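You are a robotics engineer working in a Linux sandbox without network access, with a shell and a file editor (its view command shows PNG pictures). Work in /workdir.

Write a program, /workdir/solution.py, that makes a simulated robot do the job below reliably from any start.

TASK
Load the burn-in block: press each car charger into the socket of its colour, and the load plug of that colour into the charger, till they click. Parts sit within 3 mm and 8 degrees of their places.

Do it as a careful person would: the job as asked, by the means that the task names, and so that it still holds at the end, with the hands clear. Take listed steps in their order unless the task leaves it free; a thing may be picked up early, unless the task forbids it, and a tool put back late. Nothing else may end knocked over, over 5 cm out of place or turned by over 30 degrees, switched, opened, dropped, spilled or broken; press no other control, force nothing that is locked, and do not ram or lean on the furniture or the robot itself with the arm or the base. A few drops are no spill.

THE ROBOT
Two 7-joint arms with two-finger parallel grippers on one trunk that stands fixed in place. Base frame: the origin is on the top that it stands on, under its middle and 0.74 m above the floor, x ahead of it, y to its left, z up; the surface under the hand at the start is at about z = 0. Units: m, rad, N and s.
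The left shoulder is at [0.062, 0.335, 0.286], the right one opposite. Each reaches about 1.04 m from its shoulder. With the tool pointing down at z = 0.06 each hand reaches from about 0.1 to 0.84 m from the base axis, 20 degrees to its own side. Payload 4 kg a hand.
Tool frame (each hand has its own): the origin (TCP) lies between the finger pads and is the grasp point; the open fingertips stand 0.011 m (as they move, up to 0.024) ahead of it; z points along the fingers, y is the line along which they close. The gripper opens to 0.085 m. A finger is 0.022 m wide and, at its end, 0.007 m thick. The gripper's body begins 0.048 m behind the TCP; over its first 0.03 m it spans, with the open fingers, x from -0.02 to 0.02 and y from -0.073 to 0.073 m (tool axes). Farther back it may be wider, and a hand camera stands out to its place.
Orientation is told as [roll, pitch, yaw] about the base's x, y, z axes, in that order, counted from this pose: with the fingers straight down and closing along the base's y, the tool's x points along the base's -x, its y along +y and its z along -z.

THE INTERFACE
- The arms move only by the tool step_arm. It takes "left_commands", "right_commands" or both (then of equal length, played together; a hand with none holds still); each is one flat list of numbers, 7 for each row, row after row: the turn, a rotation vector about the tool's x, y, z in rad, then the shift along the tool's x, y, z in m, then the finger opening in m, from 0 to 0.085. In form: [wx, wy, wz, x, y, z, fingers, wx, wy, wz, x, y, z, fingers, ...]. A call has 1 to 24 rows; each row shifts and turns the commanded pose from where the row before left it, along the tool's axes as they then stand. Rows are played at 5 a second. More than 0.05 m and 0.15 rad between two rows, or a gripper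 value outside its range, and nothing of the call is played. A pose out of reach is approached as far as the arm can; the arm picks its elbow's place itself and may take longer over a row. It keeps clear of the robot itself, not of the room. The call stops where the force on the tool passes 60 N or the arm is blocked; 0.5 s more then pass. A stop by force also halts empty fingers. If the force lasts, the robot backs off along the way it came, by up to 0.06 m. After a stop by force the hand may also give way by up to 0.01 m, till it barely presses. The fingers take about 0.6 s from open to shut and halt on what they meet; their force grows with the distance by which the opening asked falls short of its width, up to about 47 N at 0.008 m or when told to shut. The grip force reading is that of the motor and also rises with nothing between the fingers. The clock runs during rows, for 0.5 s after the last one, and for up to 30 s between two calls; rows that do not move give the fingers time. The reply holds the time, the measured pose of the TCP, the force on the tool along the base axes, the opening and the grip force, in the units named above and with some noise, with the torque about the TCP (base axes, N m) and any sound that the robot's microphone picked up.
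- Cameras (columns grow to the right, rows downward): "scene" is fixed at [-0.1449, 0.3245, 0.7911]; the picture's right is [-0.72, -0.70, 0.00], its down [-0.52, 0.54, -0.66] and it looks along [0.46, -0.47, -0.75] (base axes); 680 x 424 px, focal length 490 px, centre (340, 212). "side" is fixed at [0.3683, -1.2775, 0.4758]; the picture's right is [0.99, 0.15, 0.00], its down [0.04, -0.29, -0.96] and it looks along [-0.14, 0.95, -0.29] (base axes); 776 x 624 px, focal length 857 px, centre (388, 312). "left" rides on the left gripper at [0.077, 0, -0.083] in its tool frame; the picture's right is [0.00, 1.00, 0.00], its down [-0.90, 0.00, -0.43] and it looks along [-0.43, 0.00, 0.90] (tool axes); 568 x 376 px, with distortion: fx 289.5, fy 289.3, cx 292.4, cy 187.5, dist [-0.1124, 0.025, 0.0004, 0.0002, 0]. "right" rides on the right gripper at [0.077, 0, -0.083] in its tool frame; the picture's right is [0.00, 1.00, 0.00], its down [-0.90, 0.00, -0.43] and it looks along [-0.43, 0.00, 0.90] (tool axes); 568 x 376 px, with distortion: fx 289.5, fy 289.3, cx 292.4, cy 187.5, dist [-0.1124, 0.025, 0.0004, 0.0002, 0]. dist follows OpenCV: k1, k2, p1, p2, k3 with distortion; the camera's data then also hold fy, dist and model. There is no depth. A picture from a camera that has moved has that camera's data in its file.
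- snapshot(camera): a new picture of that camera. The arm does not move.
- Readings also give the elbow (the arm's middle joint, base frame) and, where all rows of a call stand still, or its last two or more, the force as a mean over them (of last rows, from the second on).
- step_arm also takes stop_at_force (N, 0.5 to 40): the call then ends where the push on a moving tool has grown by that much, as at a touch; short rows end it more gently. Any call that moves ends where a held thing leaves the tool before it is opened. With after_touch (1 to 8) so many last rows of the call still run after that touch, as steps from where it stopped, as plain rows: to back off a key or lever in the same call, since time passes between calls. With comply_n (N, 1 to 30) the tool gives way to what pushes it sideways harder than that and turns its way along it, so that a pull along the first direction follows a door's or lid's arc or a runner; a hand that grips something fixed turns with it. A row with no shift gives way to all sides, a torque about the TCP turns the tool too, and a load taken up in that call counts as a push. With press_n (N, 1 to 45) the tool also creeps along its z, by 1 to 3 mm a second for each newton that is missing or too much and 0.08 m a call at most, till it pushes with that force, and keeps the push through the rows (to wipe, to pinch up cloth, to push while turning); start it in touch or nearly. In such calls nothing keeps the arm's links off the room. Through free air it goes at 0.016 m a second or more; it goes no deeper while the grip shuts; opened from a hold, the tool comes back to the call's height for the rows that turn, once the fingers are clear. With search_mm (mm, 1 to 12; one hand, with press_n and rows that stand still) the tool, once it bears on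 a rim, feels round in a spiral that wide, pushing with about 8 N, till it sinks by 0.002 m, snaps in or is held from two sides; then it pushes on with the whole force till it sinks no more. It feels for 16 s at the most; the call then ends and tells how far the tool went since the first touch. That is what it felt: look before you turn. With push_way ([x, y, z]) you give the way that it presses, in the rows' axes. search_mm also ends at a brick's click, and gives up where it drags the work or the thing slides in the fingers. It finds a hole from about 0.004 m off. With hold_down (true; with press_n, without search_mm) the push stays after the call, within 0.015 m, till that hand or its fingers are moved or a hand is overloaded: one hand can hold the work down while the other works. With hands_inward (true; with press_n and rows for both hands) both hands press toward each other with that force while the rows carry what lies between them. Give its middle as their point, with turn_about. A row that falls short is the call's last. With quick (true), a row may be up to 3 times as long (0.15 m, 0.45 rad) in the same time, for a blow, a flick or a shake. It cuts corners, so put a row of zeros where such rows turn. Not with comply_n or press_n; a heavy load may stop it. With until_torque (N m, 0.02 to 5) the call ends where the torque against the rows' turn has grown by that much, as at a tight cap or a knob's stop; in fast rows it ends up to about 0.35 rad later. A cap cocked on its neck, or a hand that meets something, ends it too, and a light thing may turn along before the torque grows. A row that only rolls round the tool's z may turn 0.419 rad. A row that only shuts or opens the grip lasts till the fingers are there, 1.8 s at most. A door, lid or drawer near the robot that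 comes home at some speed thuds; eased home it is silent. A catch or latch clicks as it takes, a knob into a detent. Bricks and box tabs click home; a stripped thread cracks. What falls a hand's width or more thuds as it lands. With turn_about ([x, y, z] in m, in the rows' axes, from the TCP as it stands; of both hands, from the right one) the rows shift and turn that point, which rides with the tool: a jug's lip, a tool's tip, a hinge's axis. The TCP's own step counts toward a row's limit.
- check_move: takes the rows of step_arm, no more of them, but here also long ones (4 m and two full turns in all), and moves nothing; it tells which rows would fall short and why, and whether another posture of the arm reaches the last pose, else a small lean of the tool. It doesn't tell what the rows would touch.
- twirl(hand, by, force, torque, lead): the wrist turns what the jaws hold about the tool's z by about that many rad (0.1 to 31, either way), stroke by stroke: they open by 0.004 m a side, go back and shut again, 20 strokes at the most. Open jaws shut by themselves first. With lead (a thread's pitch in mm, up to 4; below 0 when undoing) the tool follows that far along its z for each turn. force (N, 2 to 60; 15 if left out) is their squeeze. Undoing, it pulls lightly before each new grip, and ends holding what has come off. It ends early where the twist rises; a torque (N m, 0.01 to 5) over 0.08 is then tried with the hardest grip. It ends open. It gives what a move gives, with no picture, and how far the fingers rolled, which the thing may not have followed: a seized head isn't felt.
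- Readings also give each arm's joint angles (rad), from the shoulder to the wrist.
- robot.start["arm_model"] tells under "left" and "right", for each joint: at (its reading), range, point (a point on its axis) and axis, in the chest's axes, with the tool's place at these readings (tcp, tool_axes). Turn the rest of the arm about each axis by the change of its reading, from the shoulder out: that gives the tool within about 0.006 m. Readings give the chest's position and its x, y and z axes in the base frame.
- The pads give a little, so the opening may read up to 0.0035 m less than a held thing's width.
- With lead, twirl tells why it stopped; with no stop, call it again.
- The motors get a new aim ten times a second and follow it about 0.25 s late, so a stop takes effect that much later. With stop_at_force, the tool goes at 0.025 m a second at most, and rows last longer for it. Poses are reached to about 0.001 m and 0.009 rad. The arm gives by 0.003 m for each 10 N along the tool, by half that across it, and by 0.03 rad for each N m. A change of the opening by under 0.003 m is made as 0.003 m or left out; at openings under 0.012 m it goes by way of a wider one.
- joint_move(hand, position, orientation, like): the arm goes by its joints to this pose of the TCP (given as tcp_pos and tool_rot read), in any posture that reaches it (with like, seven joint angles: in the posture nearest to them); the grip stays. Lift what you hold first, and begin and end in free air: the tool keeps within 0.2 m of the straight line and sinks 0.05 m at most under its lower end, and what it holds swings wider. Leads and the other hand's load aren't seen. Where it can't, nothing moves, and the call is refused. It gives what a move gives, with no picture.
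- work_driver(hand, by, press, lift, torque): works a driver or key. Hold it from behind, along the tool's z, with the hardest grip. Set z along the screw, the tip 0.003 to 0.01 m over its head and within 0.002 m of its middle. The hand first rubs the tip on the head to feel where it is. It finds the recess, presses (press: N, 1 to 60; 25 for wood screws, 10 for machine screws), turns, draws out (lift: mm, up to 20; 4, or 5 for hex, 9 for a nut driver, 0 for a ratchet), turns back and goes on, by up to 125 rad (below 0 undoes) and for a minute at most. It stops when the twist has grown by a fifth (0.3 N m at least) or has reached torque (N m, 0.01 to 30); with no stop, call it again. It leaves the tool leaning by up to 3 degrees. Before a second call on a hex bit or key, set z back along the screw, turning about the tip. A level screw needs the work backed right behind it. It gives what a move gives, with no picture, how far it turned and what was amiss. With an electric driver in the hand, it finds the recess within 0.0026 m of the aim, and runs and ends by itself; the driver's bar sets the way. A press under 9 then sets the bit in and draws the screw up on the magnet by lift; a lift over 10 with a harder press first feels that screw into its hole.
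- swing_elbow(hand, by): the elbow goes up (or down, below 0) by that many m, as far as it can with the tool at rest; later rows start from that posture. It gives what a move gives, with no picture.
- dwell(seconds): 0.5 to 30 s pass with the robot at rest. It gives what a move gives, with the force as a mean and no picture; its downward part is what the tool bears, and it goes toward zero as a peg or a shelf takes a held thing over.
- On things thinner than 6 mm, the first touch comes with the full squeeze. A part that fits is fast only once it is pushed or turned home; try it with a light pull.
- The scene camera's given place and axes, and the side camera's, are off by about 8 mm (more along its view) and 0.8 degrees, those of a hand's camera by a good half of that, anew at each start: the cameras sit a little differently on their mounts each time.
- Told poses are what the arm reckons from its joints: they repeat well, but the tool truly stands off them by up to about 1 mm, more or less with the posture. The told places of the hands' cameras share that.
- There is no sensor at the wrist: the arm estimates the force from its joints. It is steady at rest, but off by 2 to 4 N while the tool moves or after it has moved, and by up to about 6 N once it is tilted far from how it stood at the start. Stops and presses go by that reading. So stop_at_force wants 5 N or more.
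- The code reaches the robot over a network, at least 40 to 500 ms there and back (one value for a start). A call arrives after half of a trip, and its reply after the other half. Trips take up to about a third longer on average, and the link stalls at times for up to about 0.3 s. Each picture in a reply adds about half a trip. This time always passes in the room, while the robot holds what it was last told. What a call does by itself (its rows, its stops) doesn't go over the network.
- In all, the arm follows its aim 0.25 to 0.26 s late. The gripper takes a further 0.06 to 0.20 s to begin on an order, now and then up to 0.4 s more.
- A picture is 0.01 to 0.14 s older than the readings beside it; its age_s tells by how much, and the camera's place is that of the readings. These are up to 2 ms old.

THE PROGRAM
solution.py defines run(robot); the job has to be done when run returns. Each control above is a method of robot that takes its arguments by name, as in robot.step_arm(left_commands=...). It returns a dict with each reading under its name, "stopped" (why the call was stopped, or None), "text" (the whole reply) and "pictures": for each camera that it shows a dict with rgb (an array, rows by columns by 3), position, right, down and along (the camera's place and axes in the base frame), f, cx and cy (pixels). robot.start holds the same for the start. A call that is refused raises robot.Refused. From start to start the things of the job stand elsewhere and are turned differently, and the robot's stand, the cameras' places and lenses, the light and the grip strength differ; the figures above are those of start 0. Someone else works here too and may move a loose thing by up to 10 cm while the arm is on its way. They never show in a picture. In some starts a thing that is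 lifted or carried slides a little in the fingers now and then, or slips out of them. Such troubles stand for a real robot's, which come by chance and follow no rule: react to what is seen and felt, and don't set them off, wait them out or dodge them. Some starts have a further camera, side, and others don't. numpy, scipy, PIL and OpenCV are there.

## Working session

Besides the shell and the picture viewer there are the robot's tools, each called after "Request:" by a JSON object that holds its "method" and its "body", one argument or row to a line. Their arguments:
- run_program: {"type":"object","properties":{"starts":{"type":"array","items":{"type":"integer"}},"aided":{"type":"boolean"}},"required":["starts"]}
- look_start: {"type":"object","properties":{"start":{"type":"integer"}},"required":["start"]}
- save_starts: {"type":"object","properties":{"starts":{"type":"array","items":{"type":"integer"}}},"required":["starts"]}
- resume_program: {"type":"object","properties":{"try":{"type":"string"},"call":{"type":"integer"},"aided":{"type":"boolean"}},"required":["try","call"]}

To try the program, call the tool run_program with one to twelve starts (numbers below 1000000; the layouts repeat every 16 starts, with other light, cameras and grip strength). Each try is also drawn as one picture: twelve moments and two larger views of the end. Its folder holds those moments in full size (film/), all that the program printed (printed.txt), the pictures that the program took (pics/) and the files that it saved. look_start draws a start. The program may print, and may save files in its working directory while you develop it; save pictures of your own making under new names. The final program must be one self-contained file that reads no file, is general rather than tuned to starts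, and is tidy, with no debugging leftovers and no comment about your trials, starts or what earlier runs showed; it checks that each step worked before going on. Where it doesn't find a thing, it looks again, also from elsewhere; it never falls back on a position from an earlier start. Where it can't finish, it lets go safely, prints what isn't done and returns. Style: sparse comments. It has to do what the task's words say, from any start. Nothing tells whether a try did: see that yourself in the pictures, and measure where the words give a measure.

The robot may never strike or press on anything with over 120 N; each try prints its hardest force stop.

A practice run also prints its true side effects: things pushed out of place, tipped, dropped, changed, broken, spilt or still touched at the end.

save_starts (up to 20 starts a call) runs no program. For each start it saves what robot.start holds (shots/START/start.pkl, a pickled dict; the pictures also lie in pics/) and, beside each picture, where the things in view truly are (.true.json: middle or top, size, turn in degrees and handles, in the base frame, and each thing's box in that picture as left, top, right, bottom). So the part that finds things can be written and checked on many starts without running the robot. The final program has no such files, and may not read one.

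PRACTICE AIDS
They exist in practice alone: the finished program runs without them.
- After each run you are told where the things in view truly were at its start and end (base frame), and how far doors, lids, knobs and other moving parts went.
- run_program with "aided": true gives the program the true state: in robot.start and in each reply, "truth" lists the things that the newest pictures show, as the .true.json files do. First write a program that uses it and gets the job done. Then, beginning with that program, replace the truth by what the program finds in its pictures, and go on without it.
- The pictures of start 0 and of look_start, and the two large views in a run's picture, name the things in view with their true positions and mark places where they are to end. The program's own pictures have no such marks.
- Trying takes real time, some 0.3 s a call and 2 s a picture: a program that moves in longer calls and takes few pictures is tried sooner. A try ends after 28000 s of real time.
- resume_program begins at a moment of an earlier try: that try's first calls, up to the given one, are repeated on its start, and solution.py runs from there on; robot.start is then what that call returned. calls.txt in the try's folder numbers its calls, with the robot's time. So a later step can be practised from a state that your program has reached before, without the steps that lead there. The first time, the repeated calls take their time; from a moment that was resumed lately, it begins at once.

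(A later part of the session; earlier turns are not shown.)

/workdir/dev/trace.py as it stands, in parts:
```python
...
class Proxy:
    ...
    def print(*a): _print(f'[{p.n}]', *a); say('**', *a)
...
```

Request:
{"method": "run_program", "body": {
  "starts": [31,32,33,34,35,36,37,38,39,40,41,42]
}}

```text
start 31: the program ran to its end; ended at 750 s after 427 calls; force stops 0; side effects: none; picture: runs/024_start31/film.png
truly, at the start (base frame, m): car charger middle [0.327, 0.038, 0.024], turned -34.0 degrees; load plug middle [0.272, -0.353, 0.018], turned 113.0 degrees; car charger middle [0.172, -0.062, 0.012], turned 171.0 degrees; load plug middle [0.435, -0.01, 0.018], turned 31.0 degrees; car charger middle [0.208, 0.059, 0.024], turned -55.0 degrees; load plug middle [0.376, -0.353, 0.018], turned -156.0 degrees; car charger middle [0.454, 0.13, 0.024], turned 55.0 degrees; load plug middle [0.218, -0.15, 0.02], turned -88.0 degrees; orange-sealed box middle [0.422, 0.333, 0.067], turned -90.0 degrees; burn-in leaflet middle [0.638, -0.118, 0.133], turned -89.0 degrees; blue-sealed box middle [0.364, 0.335, 0.067], turned -90.0 degrees; burn-in block middle [0.285, -0.13, 0.038], turned -90.0 degrees; burn-in pallet middle [0.36, -0.13, 0.019], turned -90.0 degrees; red-sealed box middle [0.306, 0.333, 0.067], turned -90.0 degrees; green-sealed box middle [0.248, 0.335, 0.067], turned -90.0 degrees; ribbed foam stand middle [0.335, 0.335, 0.017], turned -90.0 degrees
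truly, at the end (base frame, m): car charger middle [0.285, -0.04, 0.055], turned -90.0 degrees; load plug middle [0.285, -0.04, 0.098], turned -90.0 degrees; car charger middle [0.285, -0.1, 0.055], turned 90.0 degrees; load plug middle [0.285, -0.1, 0.098], turned -90.0 degrees; car charger middle [0.285, -0.16, 0.055], turned -91.0 degrees; load plug middle [0.285, -0.16, 0.098], turned -90.0 degrees; car charger middle [0.285, -0.22, 0.055], turned 91.0 degrees; load plug middle [0.285, -0.221, 0.098], turned -90.0 degrees; export carton left bottom flap middle [0.25, 0.765, 0.008], turned to 0.0 degrees (shut 90.0, open 0.0); export carton back bottom flap middle [0.246, 0.585, 0.011], turned to 0.0 degrees (shut 90.0, open 0.0); export carton left wall middle [0.36, 0.765, 0.008], turned to 2.0 degrees (shut 90.0, open 0.0); export carton back wall middle [0.36, 0.585, 0.011], turned to 178.0 degrees (shut 90.0, open 0.0); export carton right wall middle [0.36, 0.555, 0.004], turned to 2.0 degrees (shut 90.0, open 0.0); export carton left top flap middle [0.47, 0.765, 0.008], turned to 0.0 degrees (shut 90.0, open 0.0); red tape gun middle [0.369, 0.967, 0.029], turned 5.0 degrees
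truly, parts that move: export carton right wall turns from 90 (shut) to 0 (open) degrees: 2 at the start, 2 to 2 on the way, 2 at the end; export carton back wall turns from 90 (shut) to 0 (open) degrees: 178 at the start, 178 to 178 on the way, 178 at the end; export carton right top flap turns from 90 (shut) to 0 (open) degrees: -0 at the start, -0 to -0 on the way, -0 at the end; export carton back top flap turns from 90 (shut) to 0 (open) degrees: 0 at the start, 0 to 0 on the way, 0 at the end; export carton left bottom flap turns from 90 (shut) to 0 (open) degrees: 0 at the start, 0 to 0 on the way, 0 at the end; export carton back bottom flap turns from 90 (shut) to 0 (open) degrees: 0 at the start, 0 to 0 on the way, 0 at the end; export carton left wall turns from 90 (shut) to 0 (open) degrees: 2 at the start, 2 to 2 on the way, 2 at the end; export carton left top flap turns from 90 (shut) to 0 (open) degrees: 0 at the start, 0 to 0 on the way, 0 at the end
Retrying the white plug: the grip missed

start 32: the program ran to its end; ended at 829 s after 379 calls; force stops 0; side effects: none; picture: runs/024_start32/film.png
truly, at the start (base frame, m): car charger middle [0.381, -0.156, 0.024], turned 23.0 degrees; load plug middle [0.166, -0.316, 0.018], turned -118.0 degrees; car charger middle [0.088, 0.065, 0.012], turned -26.0 degrees; load plug middle [0.36, -0.262, 0.018], turned 162.0 degrees; car charger middle [0.161, -0.238, 0.024], turned -142.0 degrees; load plug middle [0.27, -0.456, 0.013], turned -26.0 degrees; car charger middle [0.316, 0.16, 0.024], turned -170.0 degrees; load plug middle [0.181, -0.426, 0.018], turned 106.0 degrees; burn-in leaflet middle [0.591, -0.123, 0.133], turned -91.0 degrees; orange-sealed box middle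 [0.372, 0.333, 0.067], turned -90.0 degrees; blue-sealed box middle [0.314, 0.335, 0.067], turned -90.0 degrees; burn-in pallet middle [0.31, -0.13, 0.019], turned -90.0 degrees; burn-in block middle [0.235, -0.13, 0.038], turned -90.0 degrees; red-sealed box middle [0.256, 0.333, 0.067], turned -90.0 degrees; green-sealed box middle [0.198, 0.335, 0.067], turned -90.0 degrees; ribbed foam stand middle [0.285, 0.335, 0.017], turned -90.0 degrees
truly, at the end (base frame, m): car charger middle [0.235, -0.039, 0.055], turned 90.0 degrees; load plug middle [0.235, -0.039, 0.098], turned -90.0 degrees; car charger middle [0.235, -0.099, 0.055], turned 90.0 degrees; load plug middle [0.235, -0.099, 0.098], turned -90.0 degrees; car charger middle [0.235, -0.159, 0.055], turned -90.0 degrees; load plug middle [0.235, -0.159, 0.098], turned -90.0 degrees; car charger middle [0.235, -0.219, 0.055], turned 90.0 degrees; load plug middle [0.235, -0.219, 0.098], turned -90.0 degrees; export carton left bottom flap middle [0.2, 0.765, 0.008], turned to 0.0 degrees (shut 90.0, open 0.0); export carton back bottom flap middle [0.196, 0.585, 0.011], turned to 0.0 degrees (shut 90.0, open 0.0); export carton right bottom flap middle [0.2, 0.555, 0.004], turned to -0.0 degrees (shut 90.0, open 0.0); export carton left wall middle [0.31, 0.765, 0.008], turned to 2.0 degrees (shut 90.0, open 0.0); export carton back wall middle [0.31, 0.585, 0.011], turned to 178.0 degrees (shut 90.0, open 0.0); export carton right wall middle [0.31, 0.555, 0.004], turned to 2.0 degrees (shut 90.0, open 0.0); export carton left top flap middle [0.42, 0.765, 0.008], turned to 0.0 degrees (shut 90.0, open 0.0); red tape gun middle [0.318, 0.967, 0.029], turned 5.0 degrees
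truly, parts that move: export carton right top flap turns from 90 (shut) to 0 (open) degrees: -0 at the start, -0 to -0 on the way, -0 at the end; export carton back top flap turns from 90 (shut) to 0 (open) degrees: 0 at the start, 0 to 0 on the way, 0 at the end; export carton right wall turns from 90 (shut) to 0 (open) degrees: 2 at the start, 2 to 2 on the way, 2 at the end; export carton left bottom flap turns from 90 (shut) to 0 (open) degrees: 0 at the start, 0 to 0 on the way, 0 at the end; export carton back bottom flap turns from 90 (shut) to 0 (open) degrees: 0 at the start, 0 to 0 on the way, 0 at the end; export carton right bottom flap turns from 90 (shut) to 0 (open) degrees: -0 at the start, -0 to -0 on the way, -0 at the end; export carton left wall turns from 90 (shut) to 0 (open) degrees: 2 at the start, 2 to 2 on the way, 2 at the end; export carton back wall turns from 90 (shut) to 0 (open) degrees: 178 at the start, 178 to 178 on the way, 178 at the end

start 33: the program ran to its end; ended at 768 s after 399 calls; force stops 0; side effects: none; picture: runs/024_start33/film.png
truly, at the start (base frame, m): car charger middle [0.41, -0.34, 0.024], turned -3.0 degrees; load plug middle [0.219, -0.511, 0.018], turned -39.0 degrees; car charger middle [0.23, -0.071, 0.024], turned -116.0 degrees; load plug middle [0.354, -0.281, 0.018], turned -9.0 degrees; car charger middle [0.172, 0.02, 0.012], turned -126.0 degrees; load plug middle [0.439, -0.473, 0.018], turned 97.0 degrees; car charger middle [0.308, 0.045, 0.024], turned -164.0 degrees; load plug middle [0.184, -0.436, 0.011], turned -74.0 degrees; orange-sealed box middle [0.422, 0.233, 0.067], turned -90.0 degrees; blue-sealed box middle [0.364, 0.235, 0.067], turned -90.0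 degrees; burn-in block middle [0.285, -0.23, 0.038], turned -90.0 degrees; red-sealed box middle [0.306, 0.233, 0.067], turned -90.0 degrees; burn-in pallet middle [0.36, -0.23, 0.019], turned -90.0 degrees; burn-in leaflet middle [0.642, -0.225, 0.133], turned -89.0 degrees; green-sealed box middle [0.248, 0.235, 0.067], turned -90.0 degrees; ribbed foam stand middle [0.335, 0.235, 0.017], turned -90.0 degrees
truly, at the end (base frame, m): car charger middle [0.285, -0.14, 0.055], turned -89.0 degrees; load plug middle [0.285, -0.139, 0.098], turned -90.0 degrees; car charger middle [0.285, -0.2, 0.056], turned 90.0 degrees; load plug middle [0.285, -0.199, 0.098], turned -90.0 degrees; car charger middle [0.285, -0.26, 0.055], turned -90.0 degrees; load plug middle [0.285, -0.26, 0.098], turned -90.0 degrees; car charger middle [0.285, -0.32, 0.056], turned 90.0 degrees; load plug middle [0.286, -0.319, 0.098], turned -90.0 degrees; export carton left bottom flap middle [0.25, 0.665, 0.008], turned to 0.0 degrees (shut 90.0, open 0.0); export carton left wall middle [0.36, 0.665, 0.008], turned to 2.0 degrees (shut 90.0, open 0.0); red tape gun middle [0.369, 0.867, 0.029], turned 5.0 degrees; export carton back wall middle [0.36, 0.485, 0.011], turned to 178.0 degrees (shut 90.0, open 0.0); export carton left top flap middle [0.47, 0.665, 0.008], turned to 0.0 degrees (shut 90.0, open 0.0); export carton right wall middle [0.36, 0.455, 0.004], turned to 2.0 degrees (shut 90.0, open 0.0)
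truly, parts that move: export carton right wall turns from 90 (shut) to 0 (open) degrees: 2 at the start, 2 to 2 on the way, 2 at the end; export carton back wall turns from 90 (shut) to 0 (open) degrees: 178 at the start, 178 to 178 on the way, 178 at the end; export carton right top flap turns from 90 (shut) to 0 (open) degrees: -0 at the start, -0 to -0 on the way, -0 at the end; export carton back top flap turns from 90 (shut) to 0 (open) degrees: 0 at the start, 0 to 0 on the way, 0 at the end; export carton front top flap turns from 90 (shut) to 0 (open) degrees: 0 at the start, 0 to 0 on the way, 0 at the end; export carton left top flap turns from 90 (shut) to 0 (open) degrees: 0 at the start, 0 to 0 on the way, 0 at the end; export carton left wall turns from 90 (shut) to 0 (open) degrees: 2 at the start, 2 to 2 on the way, 2 at the end; export carton left bottom flap turns from 90 (shut) to 0 (open) degrees: 0 at the start, 0 to 0 on the way, 0 at the end

start 34: the program ran to its end; ended at 839 s after 455 calls; force stops 0; side effects: none; picture: runs/024_start34/film.png
truly, at the start (base frame, m): car charger middle [0.413, 0.013, 0.024], turned -13.0 degrees; load plug middle [0.239, -0.451, 0.014], turned -17.0 degrees; car charger middle [0.119, -0.176, 0.012], turned -160.0 degrees; load plug middle [0.415, -0.102, 0.018], turned 102.0 degrees; car charger middle [0.189, -0.189, 0.019], turned -173.0 degrees; load plug middle [0.379, -0.426, 0.018], turned 178.0 degrees; car charger middle [0.325, 0.164, 0.024], turned -78.0 degrees; load plug middle [0.21, -0.388, 0.018], turned -60.0 degrees; orange-sealed box middle [0.422, 0.333, 0.067], turned -90.0 degrees; blue-sealed box middle [0.364, 0.335, 0.067], turned -90.0 degrees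; red-sealed box middle [0.306, 0.333, 0.067], turned -90.0 degrees; burn-in block middle [0.285, -0.13, 0.038], turned -90.0 degrees; burn-in pallet middle [0.36, -0.13, 0.019], turned -90.0 degrees; green-sealed box middle [0.248, 0.335, 0.067], turned -90.0 degrees; ribbed foam stand middle [0.335, 0.335, 0.017], turned -90.0 degrees; burn-in leaflet middle [0.635, -0.13, 0.133], turned -90.0 degrees
truly, at the end (base frame, m): car charger middle [0.285, -0.04, 0.055], turned 89.0 degrees; load plug middle [0.285, -0.04, 0.098], turned -90.0 degrees; car charger middle [0.285, -0.1, 0.055], turned 90.0 degrees; load plug middle [0.285, -0.1, 0.098], turned -90.0 degrees; car charger middle [0.285, -0.16, 0.055], turned 90.0 degrees; load plug middle [0.285, -0.16, 0.098], turned -90.0 degrees; car charger middle [0.285, -0.22, 0.055], turned -90.0 degrees; load plug middle [0.285, -0.22, 0.098], turned -90.0 degrees; export carton back wall middle [0.36, 0.585, 0.011], turned to 178.0 degrees (shut 90.0, open 0.0); export carton right wall middle [0.36, 0.555, 0.004], turned to 2.0 degrees (shut 90.0, open 0.0)
truly, parts that move: export carton right top flap turns from 90 (shut) to 0 (open) degrees: -0 at the start, -0 to -0 on the way, -0 at the end; export carton back top flap turns from 90 (shut) to 0 (open) degrees: 0 at the start, 0 to 0 on the way, 0 at the end; export carton right wall turns from 90 (shut) to 0 (open) degrees: 2 at the start, 2 to 2 on the way, 2 at the end; export carton back wall turns from 90 (shut) to 0 (open) degrees: 178 at the start, 178 to 178 on the way, 178 at the end; export carton left wall turns from 90 (shut) to 0 (open) degrees: 2 at the start, 2 to 2 on the way, 2 at the end; export carton left top flap turns from 90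 (shut) to 0 (open) degrees: 0 at the start, 0 to 0 on the way, 0 at the end
Retrying the blue charger: it did not enter its socket

start 35: the program ran to its end; ended at 976 s after 460 calls; force stops 0; side effects: none; picture: runs/024_start35/film.png
truly, at the start (base frame, m): car charger middle [0.331, -0.183, 0.024], turned -120.0 degrees; load plug middle [0.144, -0.464, 0.015], turned -32.0 degrees; car charger middle [0.167, -0.025, 0.024], turned -105.0 degrees; load plug middle [0.303, -0.351, 0.018], turned -21.0 degrees; car charger middle [0.048, -0.128, 0.012], turned 157.0 degrees; load plug middle [0.261, -0.507, 0.018], turned -43.0 degrees; car charger middle [0.354, 0.003, 0.024], turned -66.0 degrees; load plug middle [0.12, -0.226, 0.006], turned 144.0 degrees; burn-in leaflet middle [0.596, -0.21, 0.133], turned -89.0 degrees; burn-in pallet middle [0.31, -0.23, 0.019], turned -90.0 degrees; burn-in block middle [0.235, -0.23, 0.038], turned -90.0 degrees; orange-sealed box middle [0.372, 0.233, 0.067], turned -90.0 degrees; blue-sealed box middle [0.314, 0.235, 0.067], turned -90.0 degrees
truly, at the end (base frame, m): car charger middle [0.235, -0.139, 0.055], turned 91.0 degrees; load plug middle [0.235, -0.139, 0.098], turned -90.0 degrees; car charger middle [0.235, -0.199, 0.055], turned -90.0 degrees; load plug middle [0.235, -0.199, 0.098], turned -91.0 degrees; car charger middle [0.235, -0.259, 0.055], turned 90.0 degrees; load plug middle [0.235, -0.259, 0.098], turned -90.0 degrees; car charger middle [0.235, -0.319, 0.055], turned -89.0 degrees; load plug middle [0.235, -0.319, 0.098], turned -89.0 degrees; export carton left wall middle [0.31, 0.665, 0.008], turned to 2.0 degrees (shut 90.0, open 0.0);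 red tape gun middle [0.318, 0.867, 0.029], turned 5.0 degrees; export carton back wall middle [0.31, 0.485, 0.011], turned to 178.0 degrees (shut 90.0, open 0.0); export carton right wall middle [0.31, 0.455, 0.004], turned to 2.0 degrees (shut 90.0, open 0.0)
truly, parts that move: export carton right top flap turns from 90 (shut) to 0 (open) degrees: -0 at the start, -0 to -0 on the way, -0 at the end; export carton right wall turns from 90 (shut) to 0 (open) degrees: 2 at the start, 2 to 2 on the way, 2 at the end; export carton back wall turns from 90 (shut) to 0 (open) degrees: 178 at the start, 178 to 178 on the way, 178 at the end; export carton left wall turns from 90 (shut) to 0 (open) degrees: 2 at the start, 2 to 2 on the way, 2 at the end; export carton back top flap turns from 90 (shut) to 0 (open) degrees: 0 at the start, 0 to 0 on the way, 0 at the end; export carton left bottom flap turns from 90 (shut) to 0 (open) degrees: 0 at the start, 0 to 0 on the way, 0 at the end; export carton back bottom flap turns from 90 (shut) to 0 (open) degrees: 0 at the start, 0 to 0 on the way, 0 at the end; export carton left top flap turns from 90 (shut) to 0 (open) degrees: 0 at the start, 0 to 0 on the way, 0 at the end
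Retrying the white plug: the grip missed

start 36: the program ran to its end; ended at 809 s after 393 calls; force stops 0; side effects: none; picture: runs/024_start36/film.png
truly, at the start (base frame, m): car charger middle [0.398, -0.088, 0.024], turned -38.0 degrees; load plug middle [0.251, -0.377, 0.018], turned -13.0 degrees; car charger middle [0.163, -0.091, 0.024], turned 152.0 degrees; load plug middle [0.384, -0.218, 0.018], turned 63.0 degrees; car charger middle [0.104, 0.083, 0.012], turned 139.0 degrees; load plug middle [0.37, -0.423, 0.018], turned -11.0 degrees; car charger middle [0.359, 0.081, 0.024], turned 111.0 degrees; load plug middle [0.123, -0.113, 0.006], turned -10.0 degrees; orange-sealed box middle [0.372, 0.283, 0.067], turned -90.0 degrees; burn-in leaflet middle [0.588, -0.153, 0.133], turned -89.0 degrees; blue-sealed box middle [0.314, 0.285, 0.067], turned -90.0 degrees; red-sealed box middle [0.256, 0.283, 0.067], turned -90.0 degrees; ribbed foam stand middle [0.285, 0.285, 0.017], turned -90.0 degrees; burn-in pallet middle [0.31, -0.18, 0.019], turned -90.0 degrees; green-sealed box middle [0.198, 0.285, 0.067], turned -90.0 degrees; burn-in block middle [0.235, -0.18, 0.038], turned -90.0 degrees
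truly, at the end (base frame, m): car charger middle [0.235, -0.09, 0.055], turned -89.0 degrees; load plug middle [0.235, -0.09, 0.098], turned -90.0 degrees; car charger middle [0.235, -0.15, 0.055], turned 90.0 degrees; load plug middle [0.235, -0.15, 0.098], turned -90.0 degrees; car charger middle [0.235, -0.21, 0.055], turned -90.0 degrees; load plug middle [0.235, -0.21, 0.098], turned -90.0 degrees; car charger middle [0.235, -0.27, 0.055], turned 90.0 degrees; load plug middle [0.235, -0.27, 0.098], turned -90.0 degrees; export carton left bottom flap middle [0.2, 0.715, 0.008], turned to 0.0 degrees (shut 90.0, open 0.0); export carton front bottom flap middle [0.196, 0.685, 0.002], turned to 0.0 degrees (shut 90.0, open 0.0); export carton left wall middle [0.31, 0.715, 0.008], turned to 2.0 degrees (shut 90.0, open 0.0); export carton back bottom flap middle [0.196, 0.535, 0.011], turned to 0.0 degrees (shut 90.0, open 0.0); export carton back wall middle [0.31, 0.535, 0.011], turned to 178.0 degrees (shut 90.0, open 0.0); red tape gun middle [0.318, 0.917, 0.029], turned 5.0 degrees; export carton right wall middle [0.31, 0.505, 0.004], turned to 2.0 degrees (shut 90.0, open 0.0); export carton left top flap middle [0.42, 0.715, 0.008], turned to 0.0 degrees (shut 90.0, open 0.0)
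truly, parts that move: export carton back top flap turns from 90 (shut) to 0 (open) degrees: 0 at the start, 0 to 0 on the way, 0 at the end; export carton right top flap turns from 90 (shut) to 0 (open) degrees: -0 at the start, -0 to -0 on the way, -0 at the end; export carton back wall turns from 90 (shut) to 0 (open) degrees: 178 at the start, 178 to 178 on the way, 178 at the end; export carton right wall turns from 90 (shut) to 0 (open) degrees: 2 at the start, 2 to 2 on the way, 2 at the end; export carton left bottom flap turns from 90 (shut) to 0 (open) degrees: 0 at the start, 0 to 0 on the way, 0 at the end; export carton front bottom flap turns from 90 (shut) to 0 (open) degrees: 0 at the start, 0 to 0 on the way, 0 at the end; export carton left wall turns from 90 (shut) to 0 (open) degrees: 2 at the start, 2 to 2 on the way, 2 at the end; export carton back bottom flap turns from 90 (shut) to 0 (open) degrees: 0 at the start, 0 to 0 on the way, 0 at the end

start 37: the program ran to its end; ended at 835 s after 432 calls; force stops 0; side effects: none; picture: runs/024_start37/film.png
truly, at the start (base frame, m): car charger middle [0.391, -0.176, 0.024], turned 165.0 degrees; load plug middle [0.18, -0.361, 0.011], turned 65.0 degrees; car charger middle [0.159, -0.135, 0.012], turned 154.0 degrees; load plug middle [0.392, -0.273, 0.018], turned 42.0 degrees; car charger middle [0.27, -0.108, 0.024], turned -4.0 degrees; load plug middle [0.323, -0.598, 0.018], turned -22.0 degrees; car charger middle [0.31, -0.062, 0.024], turned 167.0 degrees; load plug middle [0.197, -0.434, 0.017], turned -90.0 degrees; burn-in leaflet middle [0.641, -0.339, 0.133], turned -88.0 degrees; burn-in block middle [0.285, -0.33, 0.038], turned -90.0 degrees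; burn-in pallet middle [0.36, -0.33, 0.019], turned -90.0 degrees; orange-sealed box middle [0.422, 0.133, 0.067], turned -90.0 degrees; blue-sealed box middle [0.364, 0.135, 0.067], turned -90.0 degrees; red-sealed box middle [0.306, 0.133, 0.067], turned -90.0 degrees; green-sealed box middle [0.248, 0.135, 0.067], turned -90.0 degrees; ribbed foam stand middle [0.335, 0.135, 0.017], turned -90.0 degrees
truly, at the end (base frame, m): car charger middle [0.285, -0.24, 0.055], turned 91.0 degrees; load plug middle [0.285, -0.24, 0.098], turned -90.0 degrees; car charger middle [0.285, -0.3, 0.055], turned -90.0 degrees; load plug middle [0.286, -0.3, 0.098], turned -90.0 degrees; car charger middle [0.285, -0.36, 0.055], turned 90.0 degrees; load plug middle [0.286, -0.36, 0.098], turned -90.0 degrees; car charger middle [0.286, -0.42, 0.055], turned -90.0 degrees; load plug middle [0.286, -0.421, 0.098], turned -90.0 degrees; export carton left bottom flap middle [0.25, 0.565, 0.008], turned to 0.0 degrees (shut 90.0, open 0.0); red tape gun middle [0.368, 0.767, 0.029], turned 5.0 degrees; export carton left wall middle [0.36, 0.565, 0.008], turned to 2.0 degrees (shut 90.0, open 0.0); export carton back bottom flap middle [0.246, 0.385, 0.011], turned to 0.0 degrees (shut 90.0, open 0.0)
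truly, parts that move: export carton back wall turns from 90 (shut) to 0 (open) degrees: 178 at the start, 178 to 178 on the way, 178 at the end; export carton right wall turns from 90 (shut) to 0 (open) degrees: 2 at the start, 2 to 2 on the way, 2 at the end; export carton back top flap turns from 90 (shut) to 0 (open) degrees: 0 at the start, 0 to 0 on the way, 0 at the end; export carton back bottom flap turns from 90 (shut) to 0 (open) degrees: 0 at the start, 0 to 0 on the way, 0 at the end; export carton left wall turns from 90 (shut) to 0 (open) degrees: 2 at the start, 2 to 2 on the way, 2 at the end; export carton right top flap turns from 90 (shut) to 0 (open) degrees: -0 at the start, -0 to -0 on the way, -0 at the end; export carton front top flap turns from 90 (shut) to 0 (open) degrees: 0 at the start, 0 to 0 on the way, 0 at the end; export carton left top flap turns from 90 (shut) to 0 (open) degrees: 0 at the start, 0 to 0 on the way, 0 at the end
Retrying the yellow plug: there is no way to grip it

start 38: the program ran to its end; ended at 834 s after 446 calls; force stops 0; side effects: none; picture: runs/024_start38/film.png
truly, at the start (base frame, m): car charger middle [0.393, 0.037, 0.024], turned -89.0 degrees; load plug middle [0.197, -0.149, 0.018], turned 71.0 degrees; car charger middle [0.221, 0.149, 0.024], turned 132.0 degrees; load plug middle [0.366, -0.048, 0.018], turned -87.0 degrees; car charger middle [0.269, 0.13, 0.042], turned 79.0 degrees; load plug middle [0.363, -0.357, 0.018], turned -121.0 degrees; car charger middle [0.386, 0.154, 0.024], turned -134.0 degrees; load plug middle [0.194, -0.115, 0.016], turned -55.0 degrees; orange-sealed box middle [0.422, 0.333, 0.067], turned -90.0 degrees; blue-sealed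 box middle [0.364, 0.335, 0.067], turned -90.0 degrees; red-sealed box middle [0.306, 0.333, 0.067], turned -90.0 degrees; burn-in leaflet middle [0.634, -0.098, 0.133], turned -90.0 degrees; green-sealed box middle [0.248, 0.335, 0.067], turned -90.0 degrees; ribbed foam stand middle [0.335, 0.335, 0.017], turned -90.0 degrees; burn-in pallet middle [0.36, -0.13, 0.019], turned -90.0 degrees; burn-in block middle [0.285, -0.13, 0.038], turned -90.0 degrees
truly, at the end (base frame, m): car charger middle [0.285, -0.039, 0.055], turned 92.0 degrees; load plug middle [0.285, -0.039, 0.098], turned -89.0 degrees; car charger middle [0.285, -0.099, 0.055], turned 90.0 degrees; load plug middle [0.285, -0.099, 0.098], turned -90.0 degrees; car charger middle [0.285, -0.159, 0.055], turned 91.0 degrees; load plug middle [0.286, -0.159, 0.098], turned -89.0 degrees; car charger middle [0.285, -0.219, 0.055], turned -90.0 degrees; load plug middle [0.286, -0.219, 0.098], turned -90.0 degrees; export carton left bottom flap middle [0.25, 0.765, 0.008], turned to 0.0 degrees (shut 90.0, open 0.0); export carton back bottom flap middle [0.246, 0.585, 0.011], turned to 0.0 degrees (shut 90.0, open 0.0); export carton left wall middle [0.36, 0.765, 0.008], turned to 2.0 degrees (shut 90.0, open 0.0); export carton back wall middle [0.36, 0.585, 0.011], turned to 178.0 degrees (shut 90.0, open 0.0); export carton right wall middle [0.36, 0.555, 0.004], turned to 2.0 degrees (shut 90.0, open 0.0); export carton left top flap middle [0.47, 0.765, 0.008], turned to 0.0 degrees (shut 90.0, open 0.0); red tape gun middle [0.368, 0.967, 0.029], turned 5.0 degrees; export carton front top flap middle [0.474, 0.735, 0.002], turned to 0.0 degrees (shut 90.0, open 0.0)
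truly, parts that move: export carton back wall turns from 90 (shut) to 0 (open) degrees: 178 at the start, 178 to 178 on the way, 178 at the end; export carton right wall turns from 90 (shut) to 0 (open) degrees: 2 at the start, 2 to 2 on the way, 2 at the end; export carton back bottom flap turns from 90 (shut) to 0 (open) degrees: 0 at the start, 0 to 0 on the way, 0 at the end; export carton back top flap turns from 90 (shut) to 0 (open) degrees: 0 at the start, 0 to 0 on the way, 0 at the end; export carton right top flap turns from 90 (shut) to 0 (open) degrees: -0 at the start, -0 to -0 on the way, -0 at the end; export carton left bottom flap turns from 90 (shut) to 0 (open) degrees: 0 at the start, 0 to 0 on the way, 0 at the end; export carton left wall turns from 90 (shut) to 0 (open) degrees: 2 at the start, 2 to 2 on the way, 2 at the end; export carton left top flap turns from 90 (shut) to 0 (open) degrees: 0 at the start, 0 to 0 on the way, 0 at the end
Retrying the blue plug: the grip missed

start 39: the program ran to its end; ended at 1169 s after 523 calls; force stops 0; side effects: none; picture: runs/024_start39/film.png
truly, at the start (base frame, m): car charger middle [0.336, -0.232, 0.024], turned 38.0 degrees; load plug middle [0.121, -0.153, 0.006], turned -85.0 degrees; car charger middle [0.248, 0.095, 0.024], turned -120.0 degrees; load plug middle [0.298, -0.111, 0.018], turned 173.0 degrees; car charger middle [0.159, -0.074, 0.025], turned 122.0 degrees; load plug middle [0.271, -0.398, 0.018], turned 178.0 degrees; car charger middle [0.288, 0.213, 0.012], turned -11.0 degrees; load plug middle [0.123, -0.25, 0.006], turned -44.0 degrees; burn-in leaflet middle [0.597, -0.145, 0.133], turned -89.0 degrees; orange-sealed box middle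 [0.372, 0.333, 0.067], turned -90.0 degrees; blue-sealed box middle [0.314, 0.335, 0.067], turned -90.0 degrees; burn-in pallet middle [0.31, -0.13, 0.019], turned -90.0 degrees; red-sealed box middle [0.256, 0.333, 0.067], turned -90.0 degrees; burn-in block middle [0.235, -0.13, 0.038], turned -90.0 degrees; ribbed foam stand middle [0.285, 0.335, 0.017], turned -90.0 degrees; green-sealed box middle [0.198, 0.335, 0.067], turned -90.0 degrees
truly, at the end (base frame, m): car charger middle [0.235, -0.04, 0.055], turned -89.0 degrees; load plug middle [0.235, -0.04, 0.098], turned -89.0 degrees; car charger middle [0.235, -0.1, 0.055], turned 90.0 degrees; load plug middle [0.235, -0.1, 0.098], turned -90.0 degrees; car charger middle [0.235, -0.16, 0.055], turned 90.0 degrees; load plug middle [0.235, -0.16, 0.098], turned -90.0 degrees; car charger middle [0.235, -0.22, 0.055], turned 89.0 degrees; load plug middle [0.235, -0.22, 0.098], turned -90.0 degrees; export carton left bottom flap middle [0.2, 0.765, 0.008], turned to 0.0 degrees (shut 90.0, open 0.0); export carton back bottom flap middle [0.196, 0.585, 0.011], turned to 0.0 degrees (shut 90.0, open 0.0); export carton left wall middle [0.31, 0.765, 0.008], turned to 2.0 degrees (shut 90.0, open 0.0); export carton back wall middle [0.31, 0.585, 0.011], turned to 178.0 degrees (shut 90.0, open 0.0); export carton left top flap middle [0.42, 0.765, 0.008], turned to 0.0 degrees (shut 90.0, open 0.0); red tape gun middle [0.318, 0.967, 0.029], turned 5.0 degrees; export carton back top flap middle [0.424, 0.585, 0.011], turned to 0.0 degrees (shut 90.0, open 0.0); green-sealed box middle [0.198, 0.335, 0.067], turned -90.0 degrees
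truly, parts that move: export carton right top flap turns from 90 (shut) to 0 (open) degrees: -0 at the start, -0 to -0 on the way, -0 at the end; export carton back top flap turns from 90 (shut) to 0 (open) degrees: 0 at the start, 0 to 0 on the way, 0 at the end; export carton right wall turns from 90 (shut) to 0 (open) degrees: 2 at the start, 2 to 2 on the way, 2 at the end; export carton back wall turns from 90 (shut) to 0 (open) degrees: 178 at the start, 178 to 178 on the way, 178 at the end; export carton left bottom flap turns from 90 (shut) to 0 (open) degrees: 0 at the start, 0 to 0 on the way, 0 at the end; export carton back bottom flap turns from 90 (shut) to 0 (open) degrees: 0 at the start, 0 to 0 on the way, 0 at the end; export carton left wall turns from 90 (shut) to 0 (open) degrees: 2 at the start, 2 to 2 on the way, 2 at the end; export carton left top flap turns from 90 (shut) to 0 (open) degrees: 0 at the start, 0 to 0 on the way, 0 at the end
Retrying the blue charger: it slipped in the fingers
Retrying the red plug: stopped (right hand): the held thing left the tool; the commanded pose is now the measured one

start 40: the program ran to its end; ended at 1004 s after 471 calls; force stops 0; side effects: none; picture: runs/024_start40/film.png
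truly, at the start (base frame, m): car charger middle [0.423, 0.03, 0.024], turned -47.0 degrees; load plug middle [0.243, -0.319, 0.018], turned -4.0 degrees; car charger middle [0.292, 0.172, 0.024], turned -180.0 degrees; load plug middle [0.382, -0.155, 0.018], turned 10.0 degrees; car charger middle [0.208, 0.014, 0.024], turned 58.0 degrees; load plug middle [0.311, -0.279, 0.018], turned -87.0 degrees; car charger middle [0.414, 0.122, 0.024], turned 77.0 degrees; load plug middle [0.206, -0.229, 0.018], turned 66.0 degrees; orange-sealed box middle [0.422, 0.333, 0.067], turned -90.0 degrees; blue-sealed box middle [0.364, 0.335, 0.067], turned -90.0 degrees; red-sealed box middle [0.306, 0.333, 0.067], turned -90.0 degrees; ribbed foam stand middle [0.335, 0.335, 0.017], turned -90.0 degrees; green-sealed box middle [0.248, 0.335, 0.067], turned -90.0 degrees; burn-in leaflet middle [0.641, -0.121, 0.133], turned -91.0 degrees; burn-in block middle [0.285, -0.13, 0.038], turned -90.0 degrees; burn-in pallet middle [0.36, -0.13, 0.019], turned -90.0 degrees
truly, at the end (base frame, m): car charger middle [0.285, -0.04, 0.055], turned -89.0 degrees; load plug middle [0.285, -0.039, 0.098], turned -90.0 degrees; car charger middle [0.285, -0.1, 0.055], turned 90.0 degrees; load plug middle [0.285, -0.099, 0.098], turned -90.0 degrees; car charger middle [0.285, -0.16, 0.055], turned -90.0 degrees; load plug middle [0.285, -0.159, 0.098], turned -90.0 degrees; car charger middle [0.285, -0.22, 0.055], turned 89.0 degrees; load plug middle [0.285, -0.219, 0.098], turned -90.0 degrees; export carton left bottom flap middle [0.25, 0.765, 0.008], turned to 0.0 degrees (shut 90.0, open 0.0); export carton back bottom flap middle [0.246, 0.585, 0.011], turned to 0.0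 degrees (shut 90.0, open 0.0); export carton left wall middle [0.36, 0.765, 0.008], turned to 2.0 degrees (shut 90.0, open 0.0); export carton back wall middle [0.36, 0.585, 0.011], turned to 178.0 degrees (shut 90.0, open 0.0); export carton right wall middle [0.36, 0.555, 0.004], turned to 2.0 degrees (shut 90.0, open 0.0); export carton left top flap middle [0.47, 0.765, 0.008], turned to 0.0 degrees (shut 90.0, open 0.0); red tape gun middle [0.369, 0.967, 0.029], turned 5.0 degrees; export carton front top flap middle [0.474, 0.735, 0.002], turned to 0.0 degrees (shut 90.0, open 0.0)
truly, parts that move: export carton back wall turns from 90 (shut) to 0 (open) degrees: 178 at the start, 178 to 178 on the way, 178 at the end; export carton right wall turns from 90 (shut) to 0 (open) degrees: 2 at the start, 2 to 2 on the way, 2 at the end; export carton back top flap turns from 90 (shut) to 0 (open) degrees: 0 at the start, 0 to 0 on the way, 0 at the end; export carton right top flap turns from 90 (shut) to 0 (open) degrees: -0 at the start, -0 to -0 on the way, -0 at the end; export carton left wall turns from 90 (shut) to 0 (open) degrees: 2 at the start, 2 to 2 on the way, 2 at the end; export carton left top flap turns from 90 (shut) to 0 (open) degrees: 0 at the start, 0 to 0 on the way, 0 at the end; export carton left bottom flap turns from 90 (shut) to 0 (open) degrees: 0 at the start, 0 to 0 on the way, 0 at the end; export carton front top flap turns from 90 (shut) to 0 (open) degrees: 0 at the start, 0 to 0 on the way, 0 at the end
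Retrying the red plug: it slipped in the fingers
Retrying the white plug: it is not in its place
Retrying the yellow plug: it is no longer where it was

start 41: the program ran to its end; ended at 762 s after 396 calls; force stops 0; side effects: none; picture: runs/024_start41/film.png
truly, at the start (base frame, m): car charger middle [0.399, -0.354, 0.024], turned -109.0 degrees; load plug middle [0.229, -0.468, 0.018], turned -117.0 degrees; car charger middle [0.062, -0.139, 0.012], turned -32.0 degrees; load plug middle [0.353, -0.281, 0.018], turned 141.0 degrees; car charger middle [0.135, -0.399, 0.012], turned 74.0 degrees; load plug middle [0.374, -0.507, 0.018], turned 51.0 degrees; car charger middle [0.439, -0.002, 0.024], turned 164.0 degrees; load plug middle [0.176, -0.541, 0.006], turned 80.0 degrees; burn-in block middle [0.285, -0.28, 0.038], turned -90.0 degrees; orange-sealed box middle [0.422, 0.183, 0.067], turned -90.0 degrees; blue-sealed box middle [0.364, 0.185, 0.067], turned -90.0 degrees; burn-in pallet middle [0.36, -0.28, 0.019], turned -90.0 degrees; burn-in leaflet middle [0.646, -0.295, 0.133], turned -90.0 degrees; red-sealed box middle [0.306, 0.183, 0.067], turned -90.0 degrees
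truly, at the end (base frame, m): car charger middle [0.285, -0.19, 0.055], turned 91.0 degrees; load plug middle [0.285, -0.19, 0.098], turned -90.0 degrees; car charger middle [0.285, -0.25, 0.055], turned -90.0 degrees; load plug middle [0.285, -0.25, 0.098], turned -90.0 degrees; car charger middle [0.285, -0.31, 0.055], turned 88.0 degrees; load plug middle [0.286, -0.31, 0.098], turned -91.0 degrees; car charger middle [0.285, -0.37, 0.055], turned -90.0 degrees; load plug middle [0.286, -0.37, 0.098], turned -90.0 degrees; export carton left bottom flap middle [0.25, 0.615, 0.008], turned to 0.0 degrees (shut 90.0, open 0.0); export carton front bottom flap middle [0.246, 0.585, 0.002], turned to 0.0 degrees (shut 90.0, open 0.0); export carton left wall middle [0.36, 0.615, 0.008], turned to 2.0 degrees (shut 90.0, open 0.0); red tape gun middle [0.368, 0.817, 0.029], turned 5.0 degrees; export carton back bottom flap middle [0.246, 0.435, 0.011], turned to 0.0 degrees (shut 90.0, open 0.0); export carton left top flap middle [0.47, 0.615, 0.008], turned to 0.0 degrees (shut 90.0, open 0.0)
truly, parts that move: export carton right wall turns from 90 (shut) to 0 (open) degrees: 2 at the start, 2 to 2 on the way, 2 at the end; export carton back wall turns from 90 (shut) to 0 (open) degrees: 178 at the start, 178 to 178 on the way, 178 at the end; export carton left wall turns from 90 (shut) to 0 (open) degrees: 2 at the start, 2 to 2 on the way, 2 at the end; export carton back top flap turns from 90 (shut) to 0 (open) degrees: 0 at the start, 0 to 0 on the way, 0 at the end; export carton left top flap turns from 90 (shut) to 0 (open) degrees: 0 at the start, 0 to 0 on the way, 0 at the end; export carton right top flap turns from 90 (shut) to 0 (open) degrees: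 -0 at the start, -0 to -0 on the way, -0 at the end; export carton left bottom flap turns from 90 (shut) to 0 (open) degrees: 0 at the start, 0 to 0 on the way, 0 at the end; export carton front bottom flap turns from 90 (shut) to 0 (open) degrees: 0 at the start, 0 to 0 on the way, 0 at the end
Retrying the yellow plug: stopped (right hand): the held thing left the tool; the commanded pose is now the measured one

start 42: the program ran to its end; ended at 843 s after 389 calls; force stops 0; side effects: none; picture: runs/024_start42/film.png
truly, at the start (base frame, m): car charger middle [0.428, -0.058, 0.024], turned 33.0 degrees; load plug middle [0.185, -0.204, 0.006], turned -17.0 degrees; car charger middle [0.269, 0.167, 0.024], turned -115.0 degrees; load plug middle [0.43, -0.323, 0.018], turned 116.0 degrees; car charger middle [0.22, 0.094, 0.024], turned 115.0 degrees; load plug middle [0.383, -0.432, 0.018], turned 159.0 degrees; car charger middle [0.435, 0.17, 0.024], turned -155.0 degrees; load plug middle [0.215, -0.131, 0.018], turned -144.0 degrees; orange-sealed box middle [0.422, 0.333, 0.067], turned -90.0 degrees; blue-sealed box middle [0.364, 0.335, 0.067], turned -90.0 degrees; red-sealed box middle [0.306, 0.333, 0.067], turned -90.0 degrees; ribbed foam stand middle [0.335, 0.335, 0.017], turned -90.0 degrees; green-sealed box middle [0.248, 0.335, 0.067], turned -90.0 degrees; burn-in leaflet middle [0.632, -0.135, 0.133], turned -90.0 degrees; burn-in block middle [0.285, -0.13, 0.038], turned -90.0 degrees; burn-in pallet middle [0.36, -0.13, 0.019], turned -90.0 degrees
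truly, at the end (base frame, m): car charger middle [0.285, -0.039, 0.055], turned 90.0 degrees; load plug middle [0.285, -0.039, 0.098], turned -90.0 degrees; car charger middle [0.285, -0.099, 0.055], turned 90.0 degrees; load plug middle [0.285, -0.1, 0.098], turned -90.0 degrees; car charger middle [0.285, -0.159, 0.055], turned 89.0 degrees; load plug middle [0.284, -0.159, 0.098], turned -90.0 degrees; car charger middle [0.285, -0.219, 0.056], turned 91.0 degrees; load plug middle [0.284, -0.219, 0.098], turned -89.0 degrees; export carton left bottom flap middle [0.25, 0.765, 0.008], turned to 0.0 degrees (shut 90.0, open 0.0); export carton left wall middle [0.36, 0.765, 0.008], turned to 2.0 degrees (shut 90.0, open 0.0); export carton back wall middle [0.36, 0.585, 0.011], turned to 178.0 degrees (shut 90.0, open 0.0); export carton left top flap middle [0.47, 0.765, 0.008], turned to 0.0 degrees (shut 90.0, open 0.0); red tape gun middle [0.369, 0.967, 0.029], turned 5.0 degrees; export carton front top flap middle [0.474, 0.735, 0.002], turned to 0.0 degrees (shut 90.0, open 0.0)
truly, parts that move: export carton back wall turns from 90 (shut) to 0 (open) degrees: 178 at the start, 178 to 178 on the way, 178 at the end; export carton right wall turns from 90 (shut) to 0 (open) degrees: 2 at the start, 2 to 2 on the way, 2 at the end; export carton back top flap turns from 90 (shut) to 0 (open) degrees: 0 at the start, 0 to 0 on the way, 0 at the end; export carton right top flap turns from 90 (shut) to 0 (open) degrees: -0 at the start, -0 to -0 on the way, -0 at the end; export carton left bottom flap turns from 90 (shut) to 0 (open) degrees: 0 at the start, 0 to 0 on the way, 0 at the end; export carton left wall turns from 90 (shut) to 0 (open) degrees: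 2 at the start, 2 to 2 on the way, 2 at the end; export carton left top flap turns from 90 (shut) to 0 (open) degrees: 0 at the start, 0 to 0 on the way, 0 at the end; export carton front top flap turns from 90 (shut) to 0 (open) degrees: 0 at the start, 0 to 0 on the way, 0 at the end
```

```bash
cd /workdir; cp solution.py /tmp/final_v4.py; ls runs/024_start31 runs/024_start31/film; ls runs/024_start31/pics | head -5; ls runs/024_start31/pics | wc -l; head -c 1500 runs/024_start31/calls.txt; python - <<'E'
from PIL import Image, ImageDraw
import glob
W=Image.new('RGB',(1600,900))
for i,s in enumerate(range(31,43)):
    im=Image.open(f'/workdir/runs/024_start{s}/film.png').convert('RGB')
    fs=sorted(glob.glob(f'/workdir/runs/024_start{s}/film/*'))
    im=Image.open(fs[-1]).convert('RGB'); 
    if i==0: print(fs, im.size)
    im=im.resize((400,int(400*im.size[1]/im.size[0])))
    ImageDraw.Draw(im).text((5,5),str(s),fill='yellow')
    W.paste(im,((i%4)*400,(i//4)*300))
W.save('/tmp/ends.png')
E
```

```text
runs/024_start31:
calls.txt
film
film.png
pics
printed.txt
solution.py

runs/024_start31/film:
00_0s.png
01_33s.png
02_83s.png
03_111s.png
04_146s.png
05_187s.png
06_247s.png
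07_312s.png
08_386s.png
09_485s.png
10_632s.png
11_750s.png
000_left.json
000_left.png
000_right.json
000_right.png
000_scene.json
148
1 1.0 s step_arm
2 2.1 s step_arm
3 9.5 s joint_move
4 16.9 s joint_move
5 25.6 s joint_move
6 25.7 s snapshot
7 27.8 s joint_move
8 27.9 s snapshot
9 30.3 s joint_move
10 30.4 s snapshot
11 32.8 s joint_move
12 32.8 s snapshot
13 37.8 s joint_move
14 37.9 s snapshot
15 41.0 s joint_move
16 41.0 s snapshot
17 57.6 s joint_move
18 57.6 s snapshot
19 59.8 s joint_move
20 59.9 s snapshot
21 65.9 s joint_move
22 66.0 s snapshot
23 77.8 s joint_move
24 79.3 s step_arm
25 79.4 s snapshot
26 81.8 s step_arm
27 83.3 s step_arm
28 84.9 s step_arm
29 86.4 s step_arm
30 89.4 s joint_move
31 91.8 s step_arm
32 93.3 s step_arm
33 94.3 s step_arm
34 96.0 s step_arm
35 97.6 s step_arm
36 99.2 s joint_move
37 100.8 s step_arm
38 100.8 s snapshot
39 105.3 s joint_move
40 106.9 s step_arm
41 106.9 s snapshot
42 109.3 s step_arm
43 110.9 s step_arm
44 112.4 s step_arm
45 114.0 s step_arm
46 121.7 s joint_move
47 122.8 s joint_move
48 122.8 s snapshot
49 124.8 s step_arm
50 126.9 s step_arm
51 127.9 s step_arm
52 129.4 s step_arm
53 131.0 s step_arm
54 132.4 s joint_move
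55 134.0 s step_arm
56 134.1 s snapshot
57 137.9 s joint_move
58 139.8 s step_arm
59 141.0 s step_arm
60 142.5 s step_arm
61 143.5 s step_arm
62 144.4 s step_arm
63 146.4 s step_arm
64 148.2 s step_arm
65 149.7 s step_arm
66 151.3 s step_arm
67 151.3 s snapshot
68 152.4 s step_arm
69 153.4 s step_arm
70 154.3 s step_arm
71 155.3 s step_arm
72 156.2 s step_arm
73 157.2 s step_arm
74 158.2 s step_arm
75 159.1 s step_arm
76 160.1 s['/workdir/runs/024_start31/film/00_0s.png', '/workdir/runs/024_start31/film/01_33s.png', '/workdir/runs/024_start31/film/02_83s.png', '/workdir/runs/024_start31/film/03_111s.png', '/workdir/runs/024_start31/film/04_146s.png', '/workdir/runs/024_start31/film/05_187s.png', '/workdir/runs/024_start31/film/06_247s.png', '/workdir/runs/024_start31/film/07_312s.png', '/workdir/runs/024_start31/film/08_386s.png', '/workdir/runs/024_start31/film/09_485s.png', '/workdir/runs/024_start31/film/10_632s.png', '/workdir/runs/024_start31/film/11_750s.png'] (640, 400)
```

View /tmp/ends.png

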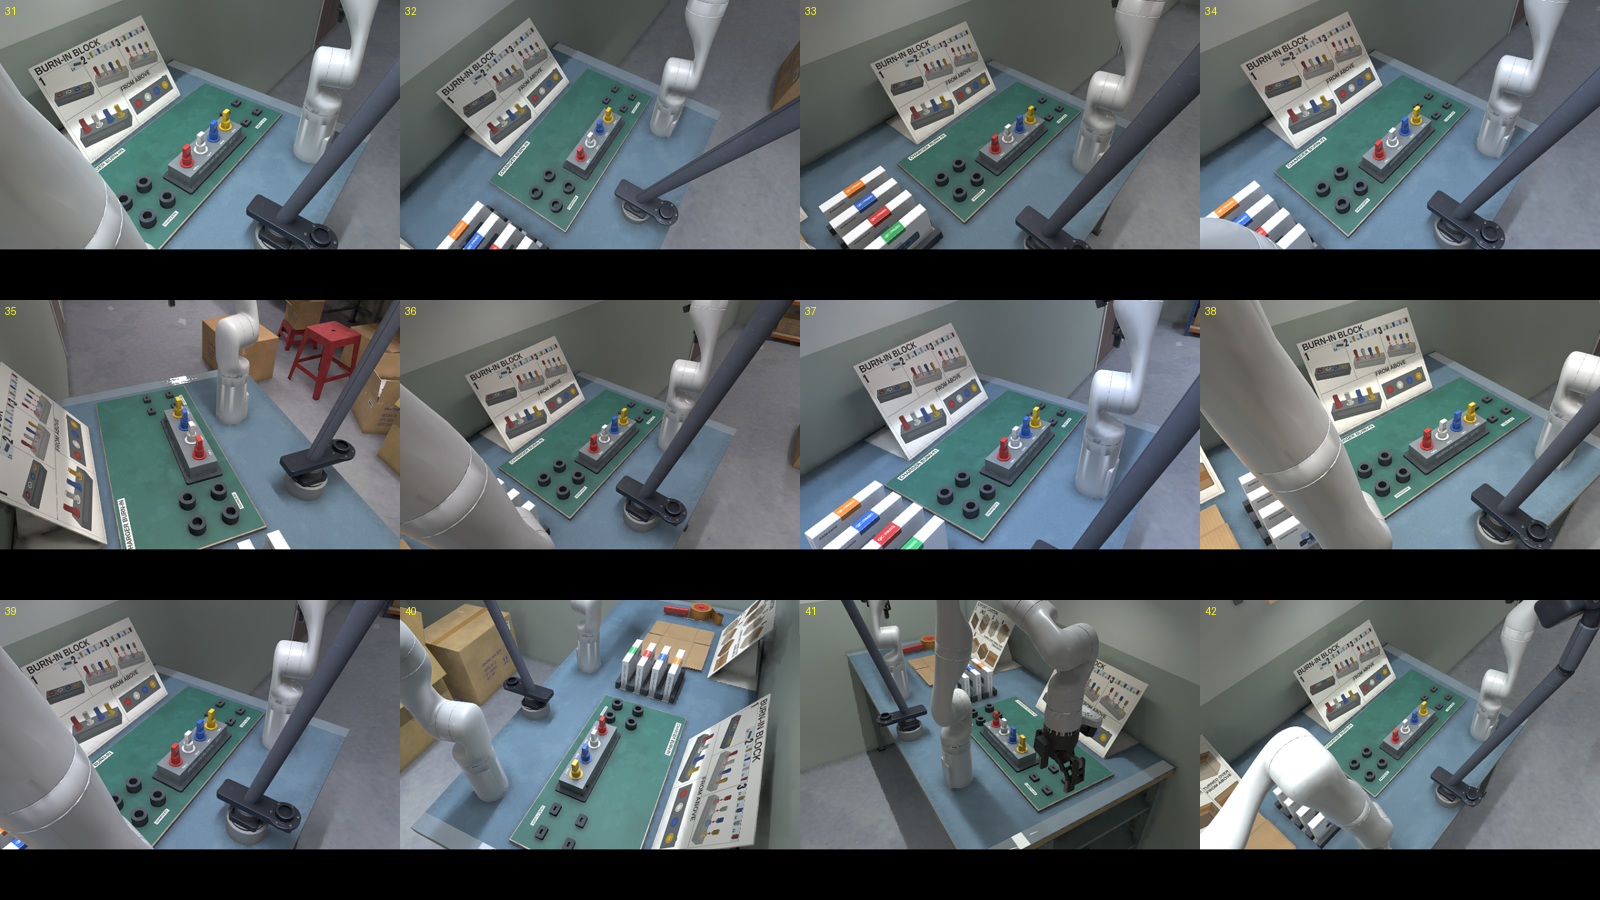

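```bash
cd /workdir && cat > dev/sheet.py <<'E'
import sys,glob,re
from PIL import Image, ImageDraw
run,a,b=sys.argv[1],int(sys.argv[2]),int(sys.argv[3])
fs=[f for f in sorted(glob.glob(f'/workdir/runs/{run}/pics/*.png')) if a<=int(f.split('/')[-1][:3])<=b]
cols=4; w,h=426,282
W=Image.new('RGB',(cols*w,((len(fs)+cols-1)//cols)*h))
for i,f in enumerate(fs):
    im=Image.open(f).convert('RGB').resize((w,h)); ImageDraw.Draw(im).text((5,5),f.split('/')[-1],fill='yellow'); W.paste(im,((i%cols)*w,(i//cols)*h))
W.save('/tmp/sheet.png'); print(len(fs))
E
for s in 31 35 38; do echo == $s; awk '{printf "%s", ($4=="snapshot"? "\n"$1"P ": ($4=="step_arm"?"s":"J"))}' runs/024_start$s/calls.txt | tail -42 | tr '\n' ' '; echo; done; ls runs/024_start31/pics | tail -30 | tr '\n' ' '
```

```text
== 31
159P ssssssJJJ 169P sssssJs 177P Jsssssss 186P ssssssssssssJs 201P J 203P J 205P J 207P J 209P JJJJs 215P sssssJJJ 224P sssssJJs 233P Jsssssss 242P ssssssssssJs 255P J 257P J 259P Js 262P ssssssJsssssJs 277P J 279P Js 282P ssssJssssssssssssJs 302P J 304P Js 307P ssssssJs 316P J 318P J 320P JJ 323P J 325P JJs 329P ssssJJssssssssssJs 348P J 350P J 352P Js 355P ssssJJsssssssssssJJs 376P J 378P J 380P JJ 383P J 385P Js 388P ssssJJJsssssJs 403P Js 406P ssssJJssssssssssJs 425P JJ
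== 35
182P sssssssssssJs 196P J 198P J 200P J 202P J 204P Js 207P sssssJJJ 216P sssssJs 224P Jssssssss 234P ssssssssssJs 247P J 249P J 251P J 253P J 255P J 257P J 259P J 261P Js 264P ssssJJJsssssJs 279P Js 282P ssssJsssssssssssssssssssssssssssssssssssssssJs 329P J 331P Js 334P ssssssssJs 345P J 347P J 349P J 351P J 353P Js 356P sssssJJssssssssssssJs 378P J 380P J 382P Js 385P ssssJsssssJs 398P Js 401P ssssJJsssssssssssJJs 422P J 424P J 426P J 428P Js 431P ssssssJJJsssssssssssssJs 456P J
== 38
125P Js 128P ssssJ 134P sssssJs 142P Jsssssss 151P sssssssssssJs 165P J 167P JJs 171P ssssJsssssJs 184P Js 187P ssssJ 193P sssssJs 201P Jsssssss 210P ssssssssssJs 223P J 225P J 227P Js 230P ssssJJsssssJs 244P Js 247P ssssJsssssssssssssJs 268P J 270P Js 273P ssssJJsssssJs 287P JJs 291P ssssJJJssssssssssssJs 313P J 315P J 317P J 319P Js 322P sssssssJs 332P J 334P J 336P J 338P J 340P Js 343P ssssJJJssssssssssssssssssssssssssssssssssssssJJs 392P JJJJ 397P J 399P Js 402P ssssJJJJsssssJs 418P Js 421P ssssJJJJsssssssssssJJs 444P JJ
365_right.json 365_right.png 369_right.json 369_right.png 389_right.json 389_right.png 392_right.json 392_right.png 394_right.json 394_right.png 397_right.json 397_right.png 419_right.json 419_right.png 421_right.json 421_right.png 423_right.json 423_right.png 426_right.json 426_right.png 428_right.json 428_right.png 432_right.json 432_right.png 447_right.json 447_right.png 451_right.json 451_right.png 470_right.json 470_right.png 
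```

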